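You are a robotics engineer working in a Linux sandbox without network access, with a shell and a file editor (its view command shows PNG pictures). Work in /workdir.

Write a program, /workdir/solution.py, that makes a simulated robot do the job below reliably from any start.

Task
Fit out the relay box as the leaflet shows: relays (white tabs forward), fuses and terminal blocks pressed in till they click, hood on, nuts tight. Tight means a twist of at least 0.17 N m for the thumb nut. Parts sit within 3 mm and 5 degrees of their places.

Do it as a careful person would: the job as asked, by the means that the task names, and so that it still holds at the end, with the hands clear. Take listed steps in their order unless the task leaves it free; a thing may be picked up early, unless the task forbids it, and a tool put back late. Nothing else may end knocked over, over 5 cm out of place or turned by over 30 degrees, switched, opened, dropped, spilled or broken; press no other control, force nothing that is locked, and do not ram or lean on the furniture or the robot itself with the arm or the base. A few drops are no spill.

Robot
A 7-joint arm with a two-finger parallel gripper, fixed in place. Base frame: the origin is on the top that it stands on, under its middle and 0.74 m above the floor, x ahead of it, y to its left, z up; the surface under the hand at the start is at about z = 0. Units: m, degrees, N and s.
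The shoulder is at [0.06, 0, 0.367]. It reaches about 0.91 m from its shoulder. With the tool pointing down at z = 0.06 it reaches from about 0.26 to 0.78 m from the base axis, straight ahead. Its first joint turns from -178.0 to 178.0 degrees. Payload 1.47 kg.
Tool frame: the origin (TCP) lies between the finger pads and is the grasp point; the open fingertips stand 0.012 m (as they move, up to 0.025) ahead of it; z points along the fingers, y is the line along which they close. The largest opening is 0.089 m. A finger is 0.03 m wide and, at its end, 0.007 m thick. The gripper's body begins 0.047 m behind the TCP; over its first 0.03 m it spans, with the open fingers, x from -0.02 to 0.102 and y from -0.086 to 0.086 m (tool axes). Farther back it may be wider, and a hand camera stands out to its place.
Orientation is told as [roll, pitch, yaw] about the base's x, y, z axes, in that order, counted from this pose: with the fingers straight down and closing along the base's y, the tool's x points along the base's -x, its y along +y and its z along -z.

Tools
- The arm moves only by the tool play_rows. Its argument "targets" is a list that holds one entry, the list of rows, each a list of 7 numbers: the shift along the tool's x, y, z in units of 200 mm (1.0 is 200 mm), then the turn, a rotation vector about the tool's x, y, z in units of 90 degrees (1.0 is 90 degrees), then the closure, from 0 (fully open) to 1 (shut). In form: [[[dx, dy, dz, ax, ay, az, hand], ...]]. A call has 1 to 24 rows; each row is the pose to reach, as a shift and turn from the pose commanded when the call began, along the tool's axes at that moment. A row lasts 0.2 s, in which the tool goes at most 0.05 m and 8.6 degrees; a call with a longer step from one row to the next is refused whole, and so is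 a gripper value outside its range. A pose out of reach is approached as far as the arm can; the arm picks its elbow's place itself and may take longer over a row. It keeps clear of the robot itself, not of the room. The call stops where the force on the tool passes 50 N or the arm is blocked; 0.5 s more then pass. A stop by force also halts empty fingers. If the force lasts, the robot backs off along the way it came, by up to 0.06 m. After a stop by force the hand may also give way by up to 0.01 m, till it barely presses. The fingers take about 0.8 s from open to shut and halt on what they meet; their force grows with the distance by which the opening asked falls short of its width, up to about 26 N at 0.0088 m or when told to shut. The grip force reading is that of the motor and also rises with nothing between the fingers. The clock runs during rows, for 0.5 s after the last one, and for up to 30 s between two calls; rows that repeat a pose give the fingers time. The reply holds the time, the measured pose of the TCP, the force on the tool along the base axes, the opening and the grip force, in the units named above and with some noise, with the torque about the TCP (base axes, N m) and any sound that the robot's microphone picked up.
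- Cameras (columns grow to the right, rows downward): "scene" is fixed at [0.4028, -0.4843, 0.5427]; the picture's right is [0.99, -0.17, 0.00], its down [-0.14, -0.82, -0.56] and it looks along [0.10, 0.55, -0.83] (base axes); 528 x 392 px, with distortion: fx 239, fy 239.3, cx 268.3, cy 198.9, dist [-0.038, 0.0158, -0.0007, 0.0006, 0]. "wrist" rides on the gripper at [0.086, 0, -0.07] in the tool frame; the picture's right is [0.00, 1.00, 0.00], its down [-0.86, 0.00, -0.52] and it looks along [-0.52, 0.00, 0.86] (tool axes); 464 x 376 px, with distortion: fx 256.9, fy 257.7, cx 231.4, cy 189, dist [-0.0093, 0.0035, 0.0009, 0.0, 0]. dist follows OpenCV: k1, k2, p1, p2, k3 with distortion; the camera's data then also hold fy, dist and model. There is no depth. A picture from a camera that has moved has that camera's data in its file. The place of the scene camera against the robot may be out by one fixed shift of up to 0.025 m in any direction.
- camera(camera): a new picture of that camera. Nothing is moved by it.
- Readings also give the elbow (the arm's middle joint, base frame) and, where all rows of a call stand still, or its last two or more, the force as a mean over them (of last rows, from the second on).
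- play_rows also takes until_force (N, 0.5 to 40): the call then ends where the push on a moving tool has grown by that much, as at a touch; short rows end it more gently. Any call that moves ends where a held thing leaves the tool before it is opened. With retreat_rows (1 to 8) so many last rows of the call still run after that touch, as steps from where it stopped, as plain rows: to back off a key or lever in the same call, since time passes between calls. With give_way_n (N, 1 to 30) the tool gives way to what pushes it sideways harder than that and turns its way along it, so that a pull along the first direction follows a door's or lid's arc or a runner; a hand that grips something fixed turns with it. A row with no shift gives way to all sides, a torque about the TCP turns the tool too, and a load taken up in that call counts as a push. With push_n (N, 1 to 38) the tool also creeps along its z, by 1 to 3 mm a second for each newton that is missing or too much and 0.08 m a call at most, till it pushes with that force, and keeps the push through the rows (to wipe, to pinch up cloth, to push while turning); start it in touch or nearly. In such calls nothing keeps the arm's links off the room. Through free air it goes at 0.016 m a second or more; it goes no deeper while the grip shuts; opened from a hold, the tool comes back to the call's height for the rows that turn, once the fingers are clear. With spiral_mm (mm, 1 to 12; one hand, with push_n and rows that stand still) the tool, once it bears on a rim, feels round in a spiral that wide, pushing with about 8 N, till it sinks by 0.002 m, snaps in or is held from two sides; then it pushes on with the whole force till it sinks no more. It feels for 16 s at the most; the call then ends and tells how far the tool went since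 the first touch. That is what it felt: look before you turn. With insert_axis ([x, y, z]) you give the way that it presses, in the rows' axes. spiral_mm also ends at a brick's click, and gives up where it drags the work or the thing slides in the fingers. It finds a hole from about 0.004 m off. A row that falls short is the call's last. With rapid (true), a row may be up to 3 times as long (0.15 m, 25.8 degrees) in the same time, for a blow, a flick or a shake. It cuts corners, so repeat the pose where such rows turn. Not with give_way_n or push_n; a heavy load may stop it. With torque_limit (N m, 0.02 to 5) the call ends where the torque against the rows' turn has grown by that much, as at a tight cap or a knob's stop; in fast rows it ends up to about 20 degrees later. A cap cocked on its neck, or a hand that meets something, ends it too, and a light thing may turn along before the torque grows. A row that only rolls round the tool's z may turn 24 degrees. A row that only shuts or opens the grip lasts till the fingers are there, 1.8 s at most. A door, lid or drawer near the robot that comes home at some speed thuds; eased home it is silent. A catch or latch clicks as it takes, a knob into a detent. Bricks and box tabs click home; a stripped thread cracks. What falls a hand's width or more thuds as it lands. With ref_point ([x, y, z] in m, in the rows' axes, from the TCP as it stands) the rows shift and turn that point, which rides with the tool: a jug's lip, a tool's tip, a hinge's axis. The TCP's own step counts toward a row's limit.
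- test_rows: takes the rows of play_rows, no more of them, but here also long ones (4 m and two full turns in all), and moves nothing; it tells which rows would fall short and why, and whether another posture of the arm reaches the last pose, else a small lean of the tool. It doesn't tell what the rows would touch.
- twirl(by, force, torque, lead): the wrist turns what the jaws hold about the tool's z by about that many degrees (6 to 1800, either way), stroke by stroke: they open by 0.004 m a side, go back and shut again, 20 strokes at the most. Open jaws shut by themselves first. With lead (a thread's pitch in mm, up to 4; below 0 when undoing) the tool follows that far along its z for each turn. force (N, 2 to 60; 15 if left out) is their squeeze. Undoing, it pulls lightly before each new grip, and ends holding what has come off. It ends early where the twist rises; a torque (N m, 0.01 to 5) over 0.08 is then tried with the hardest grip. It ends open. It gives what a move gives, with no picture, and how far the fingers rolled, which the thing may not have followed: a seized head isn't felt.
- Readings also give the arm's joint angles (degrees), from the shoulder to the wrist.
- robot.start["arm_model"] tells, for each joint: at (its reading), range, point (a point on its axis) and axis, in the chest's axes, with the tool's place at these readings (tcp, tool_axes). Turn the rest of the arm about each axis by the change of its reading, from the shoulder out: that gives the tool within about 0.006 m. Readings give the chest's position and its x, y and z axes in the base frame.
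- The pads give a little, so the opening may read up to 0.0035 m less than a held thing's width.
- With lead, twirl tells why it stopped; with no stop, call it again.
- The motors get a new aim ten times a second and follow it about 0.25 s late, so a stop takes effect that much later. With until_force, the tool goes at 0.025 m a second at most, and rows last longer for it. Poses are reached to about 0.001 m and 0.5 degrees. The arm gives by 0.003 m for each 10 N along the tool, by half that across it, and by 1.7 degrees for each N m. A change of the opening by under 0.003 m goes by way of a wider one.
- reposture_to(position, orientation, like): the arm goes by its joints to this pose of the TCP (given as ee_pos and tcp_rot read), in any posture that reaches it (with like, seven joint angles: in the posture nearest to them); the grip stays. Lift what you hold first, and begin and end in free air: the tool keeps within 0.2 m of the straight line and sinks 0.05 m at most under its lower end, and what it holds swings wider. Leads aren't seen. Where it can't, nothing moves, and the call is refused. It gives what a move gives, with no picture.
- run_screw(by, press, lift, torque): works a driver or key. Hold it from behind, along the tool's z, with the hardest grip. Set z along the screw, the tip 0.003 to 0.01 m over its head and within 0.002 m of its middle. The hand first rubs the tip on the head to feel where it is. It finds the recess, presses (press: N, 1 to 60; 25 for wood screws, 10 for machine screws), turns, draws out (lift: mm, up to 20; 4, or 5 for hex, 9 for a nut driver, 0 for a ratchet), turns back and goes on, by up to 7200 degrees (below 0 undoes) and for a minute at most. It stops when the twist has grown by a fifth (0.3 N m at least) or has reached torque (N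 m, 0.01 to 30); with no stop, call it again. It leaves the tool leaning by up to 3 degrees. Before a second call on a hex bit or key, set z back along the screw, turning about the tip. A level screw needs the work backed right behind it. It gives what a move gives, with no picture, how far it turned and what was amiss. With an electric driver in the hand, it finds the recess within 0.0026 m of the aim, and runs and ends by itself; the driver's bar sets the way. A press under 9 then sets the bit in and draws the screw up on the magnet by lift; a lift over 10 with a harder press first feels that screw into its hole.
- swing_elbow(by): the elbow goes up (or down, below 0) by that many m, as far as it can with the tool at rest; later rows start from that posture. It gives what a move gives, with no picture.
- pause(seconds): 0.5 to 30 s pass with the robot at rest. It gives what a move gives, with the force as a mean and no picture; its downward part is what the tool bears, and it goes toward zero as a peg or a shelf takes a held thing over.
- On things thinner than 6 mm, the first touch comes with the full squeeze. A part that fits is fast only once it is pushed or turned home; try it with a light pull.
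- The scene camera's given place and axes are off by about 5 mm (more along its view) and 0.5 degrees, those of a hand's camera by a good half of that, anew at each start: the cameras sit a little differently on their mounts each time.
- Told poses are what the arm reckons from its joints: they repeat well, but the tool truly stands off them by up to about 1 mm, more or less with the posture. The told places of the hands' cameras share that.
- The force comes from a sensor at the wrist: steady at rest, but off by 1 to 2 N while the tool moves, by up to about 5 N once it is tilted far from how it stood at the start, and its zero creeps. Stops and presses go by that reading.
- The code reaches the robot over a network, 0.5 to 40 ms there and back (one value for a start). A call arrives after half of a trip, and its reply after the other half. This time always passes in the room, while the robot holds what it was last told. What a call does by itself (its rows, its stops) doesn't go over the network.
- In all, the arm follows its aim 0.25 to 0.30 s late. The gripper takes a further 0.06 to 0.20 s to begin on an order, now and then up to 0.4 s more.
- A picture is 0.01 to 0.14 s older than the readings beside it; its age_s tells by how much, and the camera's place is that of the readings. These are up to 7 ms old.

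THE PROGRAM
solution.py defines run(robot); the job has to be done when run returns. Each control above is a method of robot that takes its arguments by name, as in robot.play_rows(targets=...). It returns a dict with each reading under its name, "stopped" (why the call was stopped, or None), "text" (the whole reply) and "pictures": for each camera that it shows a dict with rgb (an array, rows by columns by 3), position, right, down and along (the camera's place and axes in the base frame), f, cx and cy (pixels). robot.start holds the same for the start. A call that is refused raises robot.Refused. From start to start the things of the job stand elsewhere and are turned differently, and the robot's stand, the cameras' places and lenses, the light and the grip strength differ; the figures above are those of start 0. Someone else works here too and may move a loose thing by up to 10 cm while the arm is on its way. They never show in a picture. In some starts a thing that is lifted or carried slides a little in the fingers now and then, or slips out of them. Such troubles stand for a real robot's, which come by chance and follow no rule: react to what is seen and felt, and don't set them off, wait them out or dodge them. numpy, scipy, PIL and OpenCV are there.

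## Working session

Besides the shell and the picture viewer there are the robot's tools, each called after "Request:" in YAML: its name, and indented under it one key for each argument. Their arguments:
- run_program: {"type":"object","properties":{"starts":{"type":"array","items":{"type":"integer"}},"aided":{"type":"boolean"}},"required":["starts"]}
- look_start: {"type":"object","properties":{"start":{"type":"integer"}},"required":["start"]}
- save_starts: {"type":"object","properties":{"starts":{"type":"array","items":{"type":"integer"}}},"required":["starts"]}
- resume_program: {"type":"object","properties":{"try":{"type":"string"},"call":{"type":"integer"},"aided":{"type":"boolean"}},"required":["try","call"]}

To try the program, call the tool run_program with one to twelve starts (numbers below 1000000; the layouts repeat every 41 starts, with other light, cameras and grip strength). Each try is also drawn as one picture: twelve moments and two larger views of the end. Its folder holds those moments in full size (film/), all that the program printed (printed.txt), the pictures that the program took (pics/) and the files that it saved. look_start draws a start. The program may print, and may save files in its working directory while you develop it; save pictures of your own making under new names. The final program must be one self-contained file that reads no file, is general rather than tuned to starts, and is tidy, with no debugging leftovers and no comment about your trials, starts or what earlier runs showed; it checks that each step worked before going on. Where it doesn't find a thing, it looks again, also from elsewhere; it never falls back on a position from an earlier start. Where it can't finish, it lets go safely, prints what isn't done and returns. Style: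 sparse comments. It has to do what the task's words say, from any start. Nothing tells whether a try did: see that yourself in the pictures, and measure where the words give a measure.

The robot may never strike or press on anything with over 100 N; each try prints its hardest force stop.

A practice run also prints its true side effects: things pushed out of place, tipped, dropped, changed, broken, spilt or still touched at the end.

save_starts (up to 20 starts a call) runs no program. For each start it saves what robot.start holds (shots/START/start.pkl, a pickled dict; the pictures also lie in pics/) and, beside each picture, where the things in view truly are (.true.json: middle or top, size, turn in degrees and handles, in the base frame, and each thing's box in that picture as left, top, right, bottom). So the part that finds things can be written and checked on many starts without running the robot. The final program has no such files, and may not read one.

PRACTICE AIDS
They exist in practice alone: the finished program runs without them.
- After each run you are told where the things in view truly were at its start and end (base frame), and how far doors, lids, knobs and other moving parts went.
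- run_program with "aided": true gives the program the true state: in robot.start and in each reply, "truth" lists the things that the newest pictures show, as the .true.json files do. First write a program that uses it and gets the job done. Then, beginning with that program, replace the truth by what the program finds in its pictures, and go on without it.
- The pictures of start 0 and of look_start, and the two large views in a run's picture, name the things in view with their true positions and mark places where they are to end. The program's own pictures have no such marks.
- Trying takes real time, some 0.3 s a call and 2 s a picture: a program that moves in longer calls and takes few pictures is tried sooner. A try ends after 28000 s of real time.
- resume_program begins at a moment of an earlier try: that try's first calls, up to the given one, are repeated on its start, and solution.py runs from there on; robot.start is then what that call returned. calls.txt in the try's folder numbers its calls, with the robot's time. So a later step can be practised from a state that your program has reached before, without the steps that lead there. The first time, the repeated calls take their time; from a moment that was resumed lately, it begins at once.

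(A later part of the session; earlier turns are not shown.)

```bash
cd /workdir; cat src/70_job*
```

```text
# ---------------------------------------------------------------- the job

RELAYS = ("blue", "orange", "orange", "blue")
FUSES = ("red", "yellow", "purple", "white")
HOOD_TOP = 75
PINS = 8 * MM
TWIST, TIGHT = 0.25, 0.19
NUT_TURNS = 5


class Fitter(Bench):
    """Handles the parts."""

    def seats(self, part):
        """The free places of a part in the box, as the leaflet shows them, in the frame of the box."""
        if part.kind is HOOD:
            places = [(0, STUDS[0][1], HOOD_TOP)]
        elif part.kind is NUT:
            places = [(*stud, HOOD_TOP + 4) for stud in STUDS]
        elif part.kind in BLOCKS:
            places = [(HEADER_X[part.kind.name], HEADER_Y, SOCKET_TOP)]
        else:
            row, y = (RELAYS, RELAY_Y) if part.kind is RELAY else (FUSES, FUSE_Y)
            places = [(x, y, SOCKET_TOP) for x, colour in zip(SOCKET_X, row) if colour == part.colour]
        poses = [shift(np.array(place) * MM + part.kind.half[2] * UP) for place in places]
        return [pose for pose in poses if all(p.seat is None or apart(p.seat, pose)[0] > 0.008 for p in self.parts)]

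    def moves(self, part, tables, pose, goals):
        return moves(self.arm.chain, tables, pose, goals, self.obstacles(part), part.shunned)

    def to_seat(self, part, pose, seats=None):
        goals = [goal for seat in seats or self.seats(part) for goal in twins(part.kind, self.box @ seat)]
        return next(self.moves(part, square_grasps(part.kind, True), pose, goals), None)

    def stud_of(self, part):
        """The seat of the stud on which a nut sits, if it does."""
        for seat in self.seats(part) if part.kind is NUT else ():
            way = (part.pose - self.box @ seat)[:3, 3]
            if norm(way[:2]) < 3 * MM and way[2] < 7.5 * MM and lean(part.pose) < 15:
                return seat

    def free_spots(self, part, count):
        """Level places with room around them, at an easy reach."""
        grid = np.array(list(product(range(-380, 421, 20), range(-340, 121, 20), [40]))) * MM
        x, y, _ = np.abs(grid / MM - [*BOARD[:2], 0]).T
        grid = apply(self.box, grid[np.abs(np.maximum(x - BOARD[2] / 2, y - BOARD[3] / 2)) > 35])
        room = (self.obstacles(part)[2:] + LABEL.at(self.box)).distance(grid - 0.025 * UP).min(1)
        reach = norm((grid - self.arm.chain.points[0])[:, :2])
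        cost = 25 * np.maximum(0.13 - room, 0) + 10 * np.abs(reach - 0.44) + 1.5 * norm(grid - part.last) + 9 * (room < 0.045)
        spots = []
        for _ in range(count):
            spots.append(grid[cost.argmin()])
            cost[norm(grid - spots[-1]) < 0.09] = np.inf
        return spots

    def stands(self, part):
        """Upright poses from which a part can go into the box: its nests or, for a nut, the table."""
        kind = part.kind
        if kind in (NUT, HOOD):
            poses = settled(kind, shift(self.free_spots(part, 2)), FLOORS.at(self.box))
        else:
            poses = [self.box @ shift(x * MM, y * MM, NEST_TOP * MM + kind.half[2]) for x, y, *_ in NESTS[kind.name]]
        others = self.obstacles(part)[len(self.room.T) if kind in PLUGS else 2:]
        poses = [goal for pose in poses if kind.shape.solid.gap(pose, others)[0] > 4 * MM
                 for goal in twins(FUSE if kind is RELAY else kind, pose)]
        return [pose for pose in poses if kind is NUT or self.to_seat(part, pose)]

    def plan(self, part):
        """The next move for a part, and where it leads: to its seat, to a stand or onto the table."""
        kind, direct = part.kind, self.to_seat(part, part.pose)
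        if direct and direct.cost < 16:
            return direct, "seat"
        stands, square = self.stands(part), square_grasps(kind, False)
        move = next(self.moves(part, square, part.pose, stands), None)
        if direct and (not move or direct.cost < move.cost + 6):
            return direct, "seat"
        if move and move.cost < 15:
            return move, "stand"
        floors = FLOORS.at(self.box)
        places = np.array([shift(spot) @ turn("z", yaw) for spot in self.free_spots(part, 2) for yaw in range(0, 360, 45)])
        sides = [turn("y", 90), turn("y", -90)] + [turn("x", 90), turn("x", -90)] * (kind in (RELAY, *BLOCKS))
        rests = settled(kind, np.concatenate([places @ side for side in sides]), floors)
        as_it_lies = grounded(kind, places @ shift(-part.pose[:3, 3]) @ part.pose, floors)
        best = move.cost - 3 if move else np.inf, move, "stand"
        for tables, goals, where in ((square, rests, "table"), (rough_grasps(kind, part.pose), as_it_lies, "anyhow")):
            tried = set()
            for aside in self.moves(part, tables, part.pose, goals):
                if aside.goal.tobytes() not in tried and len(tried) < 10 and best[0] > 12:
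                    tried.add(aside.goal.tobytes())
                    onward = next(self.moves(part, square, settled(kind, aside.goal[None], floors)[0], stands), None)
                    cost = max(onward.cost if onward else 30 + lean(aside.goal) / 20, aside.cost + 4 * (where == "anyhow"))
                    best = min(best, (cost, aside, where), key=lambda choice: choice[0])
                elif len(tried) == 10 or best[0] <= 12:
                    break
            if best[0] < 14:
                break
        if best[1] is None:
            raise Trouble("no way to grasp it")
        return best[1:]

    def confirm(self, part):
        """A last look at a part, from just before the grasp; gives its pose."""
        view, shape = self.snap(), part.kind.shape
        pose = fit([view], shape, part.pose, (4, 3, 2, 2), (5e-4, 5e-4, 1e-5, 1e-4, 1e-4, 0.01), part.pose)[0]
        shown = self.shown(part, [view], pose)
        if shown is not None and support([view], shape, pose)[0] + 0.3 * shown < 0.42:
            again = part.missed is not None and norm(part.missed - part.last) < 0.003
            part.missed = part.last
            if not again:
                raise Mishap("it is no longer where it was")
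            return part.pose
        return pose

    def grasp(self, part, move):
        """Takes hold of a part; gives its pose in the tool frame."""
        arm = self.arm
        arm.grip(move.opening)
        arm.travel(backed(part.pose @ move.grasp), move.first, self.obstacles())
        pose = self.confirm(part)
        tool = pose @ move.grasp
        arm.line(backed(tool, 0.025), 0.01)
        arm.line(tool, 0.004, settle=2, until_force=4)
        if apart(arm.pose, tool)[0] > 0.0025:
            why = "the fingers met something" if arm.stopped else "the arm fell short"
            arm.line(backed(arm.aim), 0.01)
            raise Trouble(why)
        if arm.stopped:
            arm.line(raised(arm.aim, 0.7 * MM))
        arm.grip(0)
        held = inv(arm.pose) @ pose
        held[1, 3] = inv(move.grasp)[1, 3]
        if not (0.005 if move.rough else move.width - 0.005) < arm.width < move.width + 0.003:
            self.let_go(move.opening)
            raise Trouble("the grasp missed")
        return held

    def take(self, part, move):
        arm, held = self.arm, self.grasp(part, move)
        load = part.kind.shape.solid.at(held)
        part.pose, part.grasped, arm.load = None, arm.aim, load.grown(MM + 0.006 * move.rough)
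        for pose in way_out(arm.aim, hand(arm.width) + load, self.obstacles()[2:]):
            arm.line(pose, 0.008, until_force=7)
            caught = arm.stopped and "changed by" in arm.stopped
            self.check_hold()
            if caught:
                raise Trouble("it caught on something")
        return held

    def holding(self):
        return len(self.arm.load.T) > 0 and self.arm.closure == 1 and self.arm.width > 0.004

    def check_hold(self):
        if self.arm.stopped and self.holding():
            self.arm.call("pause", seconds=0.8)
        if not self.holding():
            raise Mishap("it slipped out of the fingers")

    def let_go(self, opening):
        arm = self.arm
        arm.grip(opening)
        arm.load = Boxes.of()
        arm.line(backed(arm.aim), 0.01)

    def in_hand(self, part, held):
        """Looks whether a part has slid down or turned between the fingers; gives its pose in the tool frame."""
        self.check_hold()
        if part.kind is HOOD:
            return held
        view, kind = self.snap(), part.kind
        view.T = self.camera
        ray, down = unit(held[:3, 3] - view.eye), unit(-self.arm.pose[2, :3] * [1, 0, 1])
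        across = np.cross(ray, [0, 1, 0])
        slid = shift(np.arange(-6, 12.1, 0.5)[:, None] * MM * (down if abs(down @ across) > 0.5 else across)) @ held
        steps = np.array(list(product(range(-6, 7, 3), [0], range(-6, 10, 3), [0], range(-32, 33, 8), [0])))
        starts = moved(np.repeat(held[None], len(steps), 0), steps * np.repeat([MM, np.pi / 180], 3))
        turned = fit([view], kind.shape, starts, (5, 4, 3, 2, 1.5), (0.001, 0.0003, 0.001, 0.01, 0.04, 0.005), starts)
        poses = np.concatenate([slid, turned])
        gained, _, total = cover([view], [evidence(view, part.colour, self.grey)], kind, poses)
        way, angle = apart(poses, held)
        weight = 0 if part.colour == "white" else 0.5  # in the shade of the hand, white is no guide
        merit = support([view], kind.shape, poses) + weight * gained / (total.max() + 50) - way * 15 - angle / 250
        merit[len(slid):] -= 0.42
        best = merit.argmax()
        return held if way[best] < 1.8 * MM and angle[best] < 4 else poses[best]

    def lower(self, part, goal, held, height):
        """Brings a held part to a height over its goal."""
        arm = self.arm
        arm.load = part.kind.shape.solid.at(held).grown(MM)
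        arm.line(raised(goal @ inv(held), height + 0.012), 0.01)
        self.check_hold()
        arm.line(raised(goal @ inv(held), height), 0.003, settle=1, until_force=3)

    def proud(self, goal, held):
        return (self.arm.pose @ held)[2, 3] - goal[2, 3]

    def feel_in(self, force):
        """Feels a held part into its hole, and pushes."""
        arm = self.arm
        arm.play([arm.aim] * 3, push_n=force, spiral_mm=4, insert_axis=(-arm.aim[2, :3]).tolist())

    def set_down(self, part, move, held):
        arm = self.arm
        self.lower(part, move.goal, held, 0.004 + 0.008 * move.rough)
        if not arm.stopped:
            arm.line(raised(move.goal @ inv(held), -0.002), 0.001, until_force=2)
        part.put(settled(part.kind, (arm.pose @ held)[None], FLOORS.at(self.box))[0], 3 * MM)
        self.let_go(move.opening)

    def slip_on(self, part, goal, held, rim, sunk):
        """Lowers a held part into a nest or over a stud, till it is less than `sunk` over its goal.

        Where it bears on the rim instead, it feels round.
        """
        arm = self.arm
        for attempt in range(3):
            self.lower(part, goal, held, rim + 4 * MM)
            if not arm.stopped:
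                arm.line(raised(goal @ inv(held), -3 * MM), 0.002, until_force=3)
            self.check_hold()
            if self.proud(goal, held) > sunk:
                self.feel_in(5)
                sunk += MM * ("two sides" in str(arm.stopped))
            if self.proud(goal, held) < sunk and norm((arm.pose @ held - goal)[:2, 3]) < 5 * MM:
                return
            arm.line(raised(arm.aim, 0.025), 0.01)
            held = self.in_hand(part, held)
        raise Trouble("it would not go on")

    def plug_in(self, part, move, held):
        """Presses a held part into its socket till it clicks."""
        arm = self.arm
        for force in (25, 30, 35):
            arm.heard = ""
            self.lower(part, move.goal, held, PINS + 2 * MM)
            self.check_hold()
            self.feel_in(force)
            if "snap" in arm.heard:
                self.fitted(part, move.goal)
                return self.let_go(move.opening)
            entered = self.proud(move.goal, held) < PINS / 2
            arm.line(raised(arm.aim, 0.025), 0.005, until_force=15)
            held = self.in_hand(part, held)
        part.misfits += [] if entered else [part.kind]
        raise Trouble("it would not click in")

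    def screw_on(self, part, move, held):
        self.slip_on(part, move.goal, held, (STUD_TOP - HOOD_TOP) * MM, 7 * MM)
        self.arm.load, part.turns = Boxes.of(), 0
        self.tighten(part, move)

    def tighten(self, part, move):
        """Runs a held nut down its stud till it is tight, and lets go."""
        arm = self.arm
        part.put(move.goal, 3 * MM)
        for _ in range(6):
            arm.call("twirl", by=1800, force=15, torque=TWIST, lead=1.0)
            arm.aim, arm.closure = arm.pose.copy(), 1 - arm.width / WIDEST
            part.turns += (arm.reply.get("fingers rolled") or 0) / 360
            if arm.stopped:
                break
        told = re.search(r"at about ([\d.]+) N m", str(arm.stopped))
        torque = float(told[1]) if told else TWIST * ("rose to the torque" in str(arm.stopped))
        self.let_go(move.opening + 0.004)
        if torque < TIGHT or part.turns < NUT_TURNS:
            raise Trouble(f"it is not tight after {part.turns:.1f} turns, at {torque} N m")
        self.fitted(part, move.goal)

    def retighten(self, part, seat):
        """Goes on with a nut that sits on its stud."""
        move = self.to_seat(part, self.box @ seat, [seat])
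        if move is None:
            raise Trouble("no way to grasp it")
        if (part.pose - move.goal)[2, 3] < 1.2 * MM:
            part.turns = NUT_TURNS
        part.put(shift(0, 0, max((part.pose - move.goal)[2, 3], 0)) @ self.box @ seat)
        self.grasp(part, move)
        self.tighten(part, move)

    def fitted(self, part, pose):
        part.put(pose)
        part.seat = inv(self.box) @ pose

    def place(self, part, move, where, held):
        clear = 0.06 if part.kind is HOOD else BACK
        self.arm.travel(raised(move.goal @ inv(held), clear), move.second, self.obstacles())
        self.check_hold()
        if not move.rough:
            held = self.in_hand(part, held)
        if where == "seat" and part.kind is HOOD:
            self.slip_on(part, move.goal, held, (STUD_TOP - HOOD_TOP + 4) * MM, 6.5 * MM)
            self.fitted(part, move.goal)
            self.let_go(move.opening)
        elif where == "seat":
            (self.screw_on if part.kind is NUT else self.plug_in)(part, move, held)
        elif where == "stand" and part.kind in PLUGS:
            self.slip_on(part, move.goal, held, PINS, 5.5 * MM)
            part.put(move.goal, MM)
            self.let_go(move.opening)
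        else:
            self.set_down(part, move, held)

    def handle(self, part):
        """Takes a part one move nearer to its seat; tells whether its pose is then known."""
        stud = self.stud_of(part)
        if stud is not None:
            return self.retighten(part, stud)
        move, where = self.plan(part)
        tool = part.pose @ move.grasp
        try:
            held = self.take(part, move)
            tool = move.goal @ move.grasp
            self.place(part, move, where, held)
        except Trouble as trouble:
            if not isinstance(trouble, Mishap):
                part.shunned.append(tool)
            raise
        return where == "stand" and part.kind in PLUGS

    def put_aside(self, part):
        """Lays a held part down at a free spot, the way up that it lay."""
        arm, obstacles = self.arm, self.obstacles()
        tools = np.array([shift(*spot[:2], 0) @ turn("z", yaw) @ shift(-part.grasped[:3, 3] * [1, 1, 0]) @ part.grasped
                          for spot in self.free_spots(part, 2) for yaw in range(0, 360, 30)])
        postures, cost = arm.chain.solve(tools, arm.joints, 2)
        room = np.minimum(arm.chain.gap(postures, obstacles), (hand(WIDEST, 0) + arm.load).gap(tools, obstacles[2:]))
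        cost += 50 * (room < 0.008)
        for i in np.argsort(cost)[:4]:
            with suppress(Trouble):
                above = raised(tools[i], 0.06)
                arm.travel(above, arm.chain.solve(above, postures[i], 10)[0][0], obstacles)
                break
        if self.holding():
            arm.line(raised(arm.aim, -arm.aim[2, 3]), 0.004, until_force=3)
        part.last = (arm.pose @ arm.load.T[0])[:3, 3]
        self.let_go(arm.width + 0.012)

    def abandon(self, part):
        """Leaves the hand empty and clear, after a step went wrong."""
        arm = self.arm
        if len(arm.load.T):
            part.last = (arm.pose @ arm.load.T[0])[:3, 3]
            arm.call("pause", seconds=1)
        if self.holding():
            self.put_aside(part)
        elif arm.closure == 1:
            arm.grip(arm.width + 0.006)
        arm.load = Boxes.of()
        if hand(arm.width).gap(arm.aim, self.obstacles(), 0.02)[0] < 0.01:
            arm.line(lifted(arm.aim), 0.008, until_force=8)

    def install(self, part):
        known, failures = False, 0
        for _ in range(12):
            try:
                if not known:
                    self.inspect(part)
                known = self.handle(part)
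            except Trouble as trouble:
                print(f"{part}: {trouble}")
                known, failures = False, failures + 1
                self.abandon(part)
            if part.seat is not None or failures == 4:
                return

    def work(self):
        self.find_fixture()
        for part in self.parts:
            if part.pose is None or part.colour == "white":
                with suppress(Trouble):
                    self.inspect(part)
        for kinds in ([RELAY], [FUSE], BLOCKS, [HOOD], [NUT]):
            parts = [part for part in self.parts if part.kind in kinds]
            for part in parts * 2:
                if part.seat is None:
                    self.install(part)
            if any(part.seat is None for part in parts):
                return

    def withdraw(self):
        arm = self.arm
        if self.holding():
            self.abandon(next(part for part in self.parts if part.pose is None))
        arm.line(raised(arm.aim, max(0.2 - arm.aim[2, 3], 0)), 0.02, until_force=8)


def run(robot):
    fitter = Fitter(robot)
    for step in (fitter.work, fitter.withdraw):
        try:
            step()
        except Trouble as trouble:
            print(f"Stopped: {trouble}")
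    undone = [str(part) for part in fitter.parts if part.seat is None]
    print(f"Not fitted: {', '.join(undone)}" if undone else "The relay box is fitted out.")
```

```bash
cd /workdir; cat src/50_bench*; cat src/30_shapes*
```

```text
# ---------------------------------------------------------------- the bench

STOCK = {"hood": 1, "blue": 2, "orange": 2, "green": 4, "red": 1, "yellow": 1, "purple": 1, "black": 2, "white": 1}
SURVEY = ((-260, 60), (-240, -150), (0, -190), (270, -170), (290, 60))
OUTSKIRTS = ((-380, -100), (-150, -300), (100, -330), (400, -250), (430, 80), (250, 190), (-300, 170), (0, 110))
BEYOND = Boxes.of((-3000, 3000, -3000, -435, -1, 0), (-3000, 3000, 335, 500, -1, 60))
PALE = FIXTURE.solid + LABEL + BRACKETS
LOOKALIKES = {"white": PALE, "black": PALE, "hood": FIXTURE.solid[1:], "green": FIXTURE.solid[9:13],
              "yellow": FIXTURE.solid[-4:], "orange": FIXTURE.solid[-4:]}


class Part:
    """`pose` is None while the part is held or lost; `last` is where it was last known to be, `grasped` the tool's pose then."""

    def __init__(self, colour):
        self.colour, self.kind = colour, KINDS[colour][0]
        self.pose = self.last = self.seat = self.missed = self.grasped = None
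        self.doubt, self.turns, self.shunned, self.misfits = 0, 0, [], []

    def __str__(self):
        if self.kind in BLOCKS:
            return "terminal block" if self.last is None else f"{self.kind.name}-way block"
        return "hood" if self.kind is HOOD else f"{self.colour} {self.kind.name}"

    def put(self, pose, doubt=0.0):
        self.pose, self.last, self.doubt = pose, pose[:3, 3], doubt

    def solid(self):
        return self.kind.shape.solid.at(self.pose).grown(self.doubt)


class Bench:
    """What is known of the things, and ways to look at them; `vain` holds places where a part was sought in vain."""

    def __init__(self, robot):
        self.robot, self.arm = robot, Arm(robot)
        self.camera = inv(self.arm.pose) @ told_pose(robot.start["pictures"]["wrist"])
        self.parts = [Part(colour) for colour, count in STOCK.items() for _ in range(count)]
        self.box = self.grey = self.clutter = None
        self.room = TABLE
        self.vain = {colour: [] for colour in STOCK}

    def at(self, *mm):
        return apply(self.box, np.array(mm) * MM)

    def obstacles(self, *without):
        placed = [part.solid() for part in self.parts if part.pose is not None and part not in without]
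        return sum(placed, self.room + STAND + COLUMN)

    def snap(self):
        reply = self.robot.camera(camera="wrist")
        return View(reply["pictures"]["wrist"], self.arm.pose, self.camera, self.arm.width)

    def look(self, target, distance, elevation=70, unlike=(), without=()):
        """Takes a picture of a point, from another side than the views `unlike` if it can."""
        arm, obstacles, camera = self.arm, self.obstacles(), self.camera
        azimuth, down, far = np.array(list(product(range(0, 360, 20), (20, 32, 45, 59, 75, 90), (1, 1.3, 1.7, 2.2)))).T
        tools = turn("z", azimuth) @ turn("y", down - 59) @ DOWN
        axes = tools[:, :3, :3] @ camera[:3, 2]
        eyes = target - axes * distance * far[:, None]
        tools[:, :3, 3] = eyes - tools[:, :3, :3] @ camera[:3, 3]
        cost = 9 * (far - 1) + ((down - elevation) / 14) ** 2
        for view in unlike:
            cost += 6 * np.exp(-(1 - axes @ unit(target - view.eye)) / 0.2)
        for aside in ((0, 0, 0), (0.012, 0, 0), (-0.012, 0, 0), (0, 0.012, 0), (0, -0.012, 0)):
            cost += 6 * self.obstacles(*without).hide(eyes, target + aside - axes * 0.02)
        postures, effort = arm.chain.solve(tools, arm.joints, 1)
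        cost += effort
        clear = (i for i in np.argsort(cost)[:120] if cost[i] < np.inf and arm.chain.gap(postures[i], obstacles) > 0.012
                 and hand(WIDEST, 0).gap(tools[i], obstacles + LOW, 0.03)[0] > 0.016)
        for i in islice(clear, 15):
            try:
                arm.travel(tools[i], postures[i], obstacles)
                arm.grip(WIDEST)
                return self.snap()
            except Trouble:
                if arm.stopped:
                    raise
        raise Trouble("no place to look from")

    def assume_full(self, height):
        """Keeps out of the room in which the parts, not yet found, may lie."""
        self.room = (TABLE + NEIGHBOURS + LEAFLET.grown([0.05, 0, 0]).at(EASEL)
                     + Boxes.of((-420, 460, -280, 200, 0, height))).at(self.box)

    def find_fixture(self):
        """Finds the box, calibrates the wrist camera on it and takes stock of the parts."""
        arm, pictures = self.arm, self.robot.start["pictures"]
        views = [View(pictures["scene"]), View(pictures["wrist"], arm.pose, self.camera, arm.width)]
        arm.grip(WIDEST)
        for bearing in (0, 60, 120, -60, -120, 170):
            score, self.box = find_board(views)
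            if score > 0.25:
                self.assume_full(90)
                view = self.look(self.at(0, 0, 90), 0.24, 80)
                self.camera = camera_by_fingers(view)
                view.T = view.tool @ self.camera
                score, box = find_box(view, self.box)
                if score > 0.4:
                    break
                views.append(view)
            aloft = turn("z", bearing) @ shift(0.35, 0, 0.42) @ DOWN
            arm.travel(aloft, arm.chain.solve(aloft, arm.joints, 1)[0][0], self.obstacles())
            views.append(self.snap())
        else:
            raise Trouble("the relay box was not found")
        self.box, views = box, [view]
        self.assume_full(88)
        for elevation in (55, 75, 55):
            views.append(self.look(self.at(60, 0, 65), 0.23, elevation, views))
        self.box, self.camera = calibrate(views, self.box, self.camera)
        views += self.survey(80)
        self.box, self.camera = calibrate(views, self.box, self.camera)
        self.take_stock(views)

    def take_stock(self, views):
        board, on_it = FLOORS[1:2].grown([-0.01, -0.01, 0]).at(self.box), (FIXTURE.solid + NEIGHBOURS).at(self.box)
        tints = np.concatenate([v.tints[v.covered(board) & ~v.covered(on_it) & (v.free > 0)] for v in views])
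        self.grey = np.median(tints[norm((tints - np.median(tints, 0))[:, 1:]) < 0.08], 0) - [0, 0.22, 0.06]
        beside = NEIGHBOURS.at(self.box) + find_leaflet(views, self.box)
        self.room = (FLOORS + BRACKETS + FIXTURE.solid[1:]).at(self.box) + beside
        self.clutter = beside + BEYOND.at(self.box) + STAND + COLUMN
        self.spot(views)

    def survey(self, elevation, spots=SURVEY):
        spots = sorted(spots, key=lambda p: heading(self.at(*p, 0) - self.arm.chain.points[0]))
        if norm(self.at(*spots[0], 0) - self.arm.pose[:3, 3]) > norm(self.at(*spots[-1], 0) - self.arm.pose[:3, 3]):
            spots.reverse()
        return [self.look(self.at(*p, 20), 0.33, elevation) for p in spots]

    def floors(self, part):
        hood = self.parts[0]
        return FLOORS.at(self.box) + (Boxes.of() if hood is part or hood.pose is None else hood.solid()[1:])

    def aloft(self, part, points):
        """Whether points lie over the box or the hood."""
        floors = self.floors(part)[2:]
        return (np.abs(floors.local(points)) < floors.half)[..., :2].all(-1).any(-1)

    def maps(self, views, part, aloft=False):
        """The evidence for a part, blank wherever something else is known to be."""
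        lookalikes = LOOKALIKES.get(part.colour, Boxes.of())
        known = self.clutter + (Boxes.of() if aloft and lookalikes is PALE else lookalikes).at(self.box).grown(1.5 * MM)
        for other in self.parts:
            if other is not part and other.pose is not None and not (aloft and part.kind is NUT and other.kind in PLUGS):
                solid = other.solid().grown(1.5 * MM)
                known += solid[:1] if other.kind is HOOD and (aloft or part.colour in HUES) else solid
        return [evidence(view, part.colour, self.grey) * ~view.covered(known)[..., None] for view in views]

    def locate(self, part, views, centre):
        """Seeks a part about a point; gives the quality, kind and pose."""
        maps, floors, others = self.maps(views, part, self.aloft(part, centre)), self.floors(part), self.obstacles(part)
        taken = [other.kind for other in self.parts if other.seat is not None and other.colour == "green"]
        found = []
        for _ in range(3):
            found += [(*search(views, maps, kind, centre, floors, others), kind) for kind in KINDS[part.colour] if kind not in taken]
            pose, _, quality, kind = max(found, key=lambda one: one[1] - 0.4 * part.misfits.count(one[3]))
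            if quality < 0.15 or norm(pose[:3, 3] - centre) < (0.012 if quality > 0.6 else 0.006):
                break
            centre = pose[:3, 3]
        return quality, kind, pose

    def candidates(self, views, part, aloft):
        """Points where the views show a patch of the part's colour, each with the nearest of those views."""
        maps = [values[..., 0] for values in self.maps(views, part, aloft)]
        heights = (75,) if part.kind is HOOD else (36, 50, 64, 82) if aloft else (8, 18, 32)
        plans = [plan_view(views, maps, self.box @ shift(0.05, -0.08, 0), 0.48, 0.003, height * MM) for height in heights]
        score = np.array([cv2.GaussianBlur(plan, (0, 0), 1.3) - np.maximum(cv2.blur(plan, (27, 27)) + 0.4, 0)
                          for plan, _ in plans]).ravel()
        points = np.array([points for _, points in plans]).reshape(-1, 3)
        score *= self.aloft(part, points) == aloft
        for _ in range(5):
            if score.max() < 0.15:
                break
            centre = points[score.argmax()]
            score[norm((points - centre)[:, :2]) < 0.025] = 0
            near = [view for view, values in zip(views, maps) if sample(cv2.blur(values * view.free, (5, 5)), view.project(centre)) > 0]
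            if near:
                yield centre, sorted(near, key=lambda view: norm(view.eye - centre))[:3]

    def sightings(self, views, part):
        """Poses at which the views seem to show a part, each with its rank; once lifted, it may lie on the box or hood."""
        for aloft in (False, True)[:1 + (part.grasped is not None)]:
            for centre, near in self.candidates(views, part, aloft):
                quality, kind, pose = self.locate(part, near, centre)
                quality -= 0.1 * min(sum(norm(pose[:3, 3] - point) < 0.035 for point in self.vain[part.colour]), 3)
                rank = quality - 0.15 * (len(near) == 1) - 0.08 * (aloft and part.colour not in HUES)
                if quality > (0.25 if part.last is None else 0.33):
                    yield rank, kind, pose
                if rank > 0.56:
                    return

    def spot(self, views, parts=None):
        """Seeks the lost parts in the views."""
        for part in parts or self.parts:
            found = list(self.sightings(views, part)) if part.pose is None else []
            if found:
                _, part.kind, pose = max(found, key=lambda sighting: sighting[0])
                part.put(pose, 3 * MM)

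    def recover(self, part):
        """Seeks a lost part: about where it was, then all over the table and from other sides."""
        views = []
        for elevation in (80, 60) if part.last is not None else ():
            views.append(self.look(part.last * [1, 1, 0], 0.28, elevation, views))
        for elevation, spots in ((0, ()), (80, SURVEY), (55, SURVEY), (70, OUTSKIRTS)):
            views += self.survey(elevation, spots) if spots else []
            if views:
                self.spot(views[-9:])
            if part.pose is not None:
                return
        raise Trouble("it was not found")

    def shown(self, part, views, pose):
        """How well the colours bear out a pose, from -1 to 1; None where too little of the part is in sight."""
        maps = self.maps(views, part, self.aloft(part, pose[:3, 3]))
        gained, known, _ = cover(views, maps, part.kind, pose[None])[:, 0]
        return gained / known if known > 80 * len(views) else None

    def inspect(self, part):
        """Looks closely at a loose part, and makes sure of those that lie around it."""
        for attempt in range(4):
            if part.pose is None:
                self.recover(part)
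            centre, views = part.last, []
            for elevation in (70, 48, 60):
                views.append(self.look(centre, 0.25 if part.kind is HOOD else 0.17, elevation, views, [part]))
                if len(views) > 1:
                    quality, kind, pose = self.locate(part, views, centre)
                    if not 0.2 < quality < 0.52:
                        break
            if quality > (0.45, 0.4, 0.33, 0.33)[attempt] and (norm(pose[:3, 3] - centre) < 0.02 or attempt == 3):
                part.kind = kind
                part.put(pose, 0.5 * MM)
                break
            self.vain[part.colour] += [centre] * int(quality < 0.3)
            part.pose = None
            self.spot(views, [part])
        else:
            raise Trouble("it could not be made out")
        for other in self.parts:
            if other is part or other.pose is None or other.seat is not None:
                continue
            way = other.solid().distance(part.last).min()
            shown = self.shown(other, views, other.pose) if way < 0.2 else None
            if shown is not None and (shown < 0.1 or other.doubt > MM and way < 0.045):
                quality, kind, pose = self.locate(other, views, other.last)
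                if quality > 0.45:
                    other.kind = kind
                    other.put(pose, MM)
                elif shown < -0.3 and quality < 0.25:
                    other.pose = None
                    self.spot(views, [other])
# ---------------------------------------------------------------- the things

def slab(x, y, a, b):
    return np.array([x, y]) + np.array([[-a, -b], [a, -b], [a, b], [-a, b]]) / 2


def ring(x, y, radius, count):
    a = np.arange(count) * 2 * np.pi / count
    return np.c_[x + radius * np.cos(a), y + radius * np.sin(a)]


def outlines(prisms):
    """The edges of upright prisms (outline, bottom, top, which): two ends, two normals, whether only an outline.

    t, b and s choose the top, bottom and side edges; capitals count only where they are an outline.
    """
    for outline, z0, z1, which in prisms:
        low, high = (np.c_[outline, np.full(len(outline), z)] for z in (z0, z1))
        side = unit(np.cross(np.roll(low, -1, 0) - low, UP))
        for i in range(len(low)):
            for key, *edge in (("t", high[i - 1], high[i], side[i - 1], UP), ("b", low[i - 1], low[i], side[i - 1], -UP),
                               ("s", low[i], high[i], side[i - 1], side[i])):
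                if key in which.lower():
                    yield *edge, key not in which


class Shape:
    """Points along edges, and the boxes that make up the solid."""

    def __init__(self, edges, solid, step=2.5):
        self.solid, rows = solid, []
        for a, b, m, n, outline in edges:
            count = max(1, int(norm(b - a) / step))
            rows += [[*(a + u / (count + 1) * (b - a)) * MM, *unit(b - a), *m, *n, outline] for u in range(1, count + 1)]
        self.points, self.tangents, self.left, self.right, outline = np.split(np.array(rows), [3, 6, 9, 12], 1)
        self.outline = outline[:, 0] > 0

    def visible(self, eyes):
        """Indices of eye and point, for each point that an eye sees."""
        d = unit(eyes[:, None] - self.points)
        a, b = (d * self.left).sum(-1), (d * self.right).sum(-1)
        least = np.minimum(a, b)
        k, i = np.nonzero(np.where(self.outline, a * b < 0, (np.maximum(a, b) > 0) & ((least < 0) | (least > 0.12))))
        free = ~self.solid.hide(eyes[k], self.points[i] + d[k, i] * MM)
        return k[free], i[free]


def spans(prisms):
    return Boxes.of(*[(o[:, 0].min(), o[:, 0].max(), o[:, 1].min(), o[:, 1].max(), z0, z1) for o, z0, z1, _ in prisms])


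# Outlines of the open fingers, as the wrist camera sees them.
FINGERTIPS = Shape([(np.array(a) * [1, side, 1], np.array(b) * [1, side, 1], -UP, -UP, False) for side in (-1, 1)
                    for a, b in (((9, 44.35, 10.4), (-9, 44.35, 10.4)), ((-14.2, 44.35, 6), (-14.2, 44.35, -22)),
                                 ((15.4, 51.8, 6), (15.4, 51.8, -8)), ((14.3, 46.8, 11), (14.3, 50.2, 11)))], Boxes.of(), 1)

# The fixture, in the frame of the box: x to the right, y to the back, z up from the table.
BOARD_TOP, BASE_TOP, NEST_TOP, SOCKET_TOP, STUD_TOP = 8, 27, 17, 37, 85
BOARD = (0, -20, 800, 320)
SOCKET_X = (-54, -18, 18, 54)
RELAY_Y, FUSE_Y, HEADER_Y = 43, -3, -53
HEADER_X = {6: -75, 3: -22, 5: 29, 4: 80}
STUDS = ((-87, 17), (87, 17))
NESTS = {"relay": [(165 + 50 * k, 55, 19, 26) for k in range(4)],
         "fuse": [(165 + 50 * k, -20, 12, 30) for k in range(4)],
         **{ways: [(135 + 60 * k, -110, 8 + 5.08 * ways, 16)] for k, ways in enumerate((3, 5, 4, 6))}}
SOCKETS = ([(slab(x, RELAY_Y, 17.8, 29.7), BASE_TOP, SOCKET_TOP, "TSB") for x in SOCKET_X]
           + [(slab(x, FUSE_Y, 13.7, 27.6), BASE_TOP, SOCKET_TOP, "TSB") for x in SOCKET_X]
           + [(slab(x, HEADER_Y, 5.6 + 5.08 * ways, 13.8), BASE_TOP, SOCKET_TOP, "TSB") for ways, x in HEADER_X.items()])
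PRISMS = ([(slab(0, 0, 219.5, 149.5), BOARD_TOP, BASE_TOP, "t")] + SOCKETS
          + [(slab(*nest), BOARD_TOP, NEST_TOP, "t") for row in NESTS.values() for nest in row]
          + [(ring(*stud, r, 12), z0, z1, "S") for stud in STUDS for r, z0, z1 in ((4.5, BASE_TOP, 73), (2.4, 73, STUD_TOP))])
FIXTURE = Shape(outlines(PRISMS), spans(PRISMS), 3)
TABLE = Boxes.of((-2000, 2000, -2000, 2000, -100, 0))
FLOORS = TABLE + Boxes.of((-400, 400, -180, 140, 0, BOARD_TOP)) + FIXTURE.solid[:1]
BRACKETS = Boxes.of(*[(a * 94, a * 118.5, b * 59, b * 83.5, BOARD_TOP, NEST_TOP) for a in (-1, 1) for b in (-1, 1)])
# The tub, the label feeder and its label, the blocks beside it, the wall and what hangs on it.
NEIGHBOURS = Boxes.of((-665, -416, 5, 326, 0, 125), (439, 561, -149, -29, 0, 76), (445, 555, -178, -140, 62, 82),
                      (540, 900, -400, -100, 0, 80), (-2000, 2000, 362, 500, 0, 1500), (-2000, 2000, 170, 500, 690, 1500))
EASEL = shift(0, 0.155, 0) @ turn("x", 63)
LEAFLET = Boxes.of((-215, 215, -4, 300, -60, 5), (-215, 215, 30, 200, -170, -60))
LABEL = Boxes.of((-68, 68, -168, -142, 0, BOARD_TOP))


PAINTS = ("body", "metal", "tab")


class Kind:
    """A sort of part, z up, with its origin in the middle of its body. Pieces are prisms and their paints."""

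    def __init__(self, name, size, pieces, solid=None):
        self.name, self.half = name, np.array(size) * MM / 2
        prisms = [piece[:4] for piece in pieces if piece[4] in ("body", "metal", "clear")]
        self.shape = Shape(outlines(piece[:4] for piece in pieces), spans(prisms) if solid is None else solid, 2)
        self.corners = np.array([(*p, z) for outline, *heights, _ in prisms for p in outline for z in heights]) * MM
        self.rests = ConvexHull(self.corners).equations
        spots = [(*spot, paint) for *prism, paint in pieces if paint in PAINTS for spot in faces(*prism[:3])]
        self.skin = Shape([(p - n / 100, p + n / 100, n, n, False) for p, n, _, _ in spots], self.shape.solid)
        self.area = np.array([area for _, _, area, _ in spots])
        self.paint = np.array([PAINTS.index(paint) for *_, paint in spots])


def faces(outline, z0, z1):
    """Spots (point, normal, area) on the faces of a prism."""
    step = np.clip(np.sort([*np.ptp(outline, axis=0), z1 - z0])[1] / 3, 2.2, 4.5)

    def shares(length):
        count = max(1, round(length / step))
        return (np.arange(count) + 0.5) / count
    sides = unit(np.cross(np.c_[outline - np.roll(outline, 1, 0), 0 * outline[:, 0]], UP))
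    for a, b, n in zip(np.roll(outline, 1, 0), outline, sides):
        grid = list(product(shares(norm(b - a)), shares(z1 - z0)))
        for u, v in grid:
            yield np.r_[a + u * (b - a), z0 + v * (z1 - z0)], n, norm(b - a) * (z1 - z0) / len(grid)
    size = np.ptp(outline, axis=0)
    grid = outline.min(0) + size * np.array(list(product(*map(shares, size))))
    for p in grid:
        if (((p - outline) * sides[:, :2]).sum(1) < 0).all():
            yield np.r_[p, z1], UP, size.prod() / len(grid)
            yield np.r_[p, z0], -UP, size.prod() / len(grid)


def block(ways):
    length, screws = 2 + 5.08 * ways, 5.08 * (np.arange(ways) - (ways - 1) / 2)
    return Kind(ways, (length, 13, 17),
                [(slab(0, 0, length, 13), -8.5, 8.5, "tsb", "body"), (slab(0, 0, length - 4, 6), -16.5, -8.5, "Sb", "body")]
                + [(slab(x, 0, 3, 13.1), -3.7, 1.3, "tsb", None) for x in screws]
                + [(ring(x, 0, 2.2, 4), 8.5, 8.6, "t", None) for x in screws])


RELAY = Kind("relay", (16, 28, 28), [(slab(0, 0, 16, 28), -14, 14, "tsb", "body"), (slab(0, -8, 7, 6), 14, 14.4, "t", "tab"),
                                     (slab(0, -7, 4, 2), -22, -14, "SB", "metal"), (slab(0, 7, 9, 2), -22, -14, "SB", "metal")])
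FUSE = Kind("fuse", (10, 26, 22), [(slab(0, 0, 10, 26), -11, 9, "sb", "body"), (slab(0, 0, 12, 28), 9, 11, "tSB", "body")]
            + [(slab(0, y, 2, 6.5), -19, -11, "SB", "metal") for y in (-7.2, 7.2)])
BLOCKS = [block(ways) for ways in HEADER_X]
NUT = Kind("nut", (24.4, 24.4, 10), [(ring(0, 0, 12.2, 32), -5, 5, "tbS", "body"), (ring(0, 0, 7, 16), -9, -5, "bS", "body"),
                                     (ring(0, 0, 2.8, 8), -9, 5, "tb", None)],
           Boxes.of(*[(-11.3, 11.3, -4.7, 4.7, -5, 5)] * 4, *[(-5.3, 5.3, -5.3, 5.3, -9, 0)] * 2).at(turn("z", np.arange(6) * 45)))
HOOD = Kind("hood", (48, 12, 24), [(slab(0, 0, 48, 11), -11, 11, "tsb", "body"), (slab(0, 0, 208, 102), -59, -13, "tS", "clear")])
PLUGS = [RELAY, FUSE, *BLOCKS]
KINDS = {"hood": [HOOD], "blue": [RELAY], "orange": [RELAY], "green": BLOCKS, "red": [FUSE], "yellow": [FUSE],
         "purple": [FUSE], "black": [NUT], "white": [FUSE]}
```

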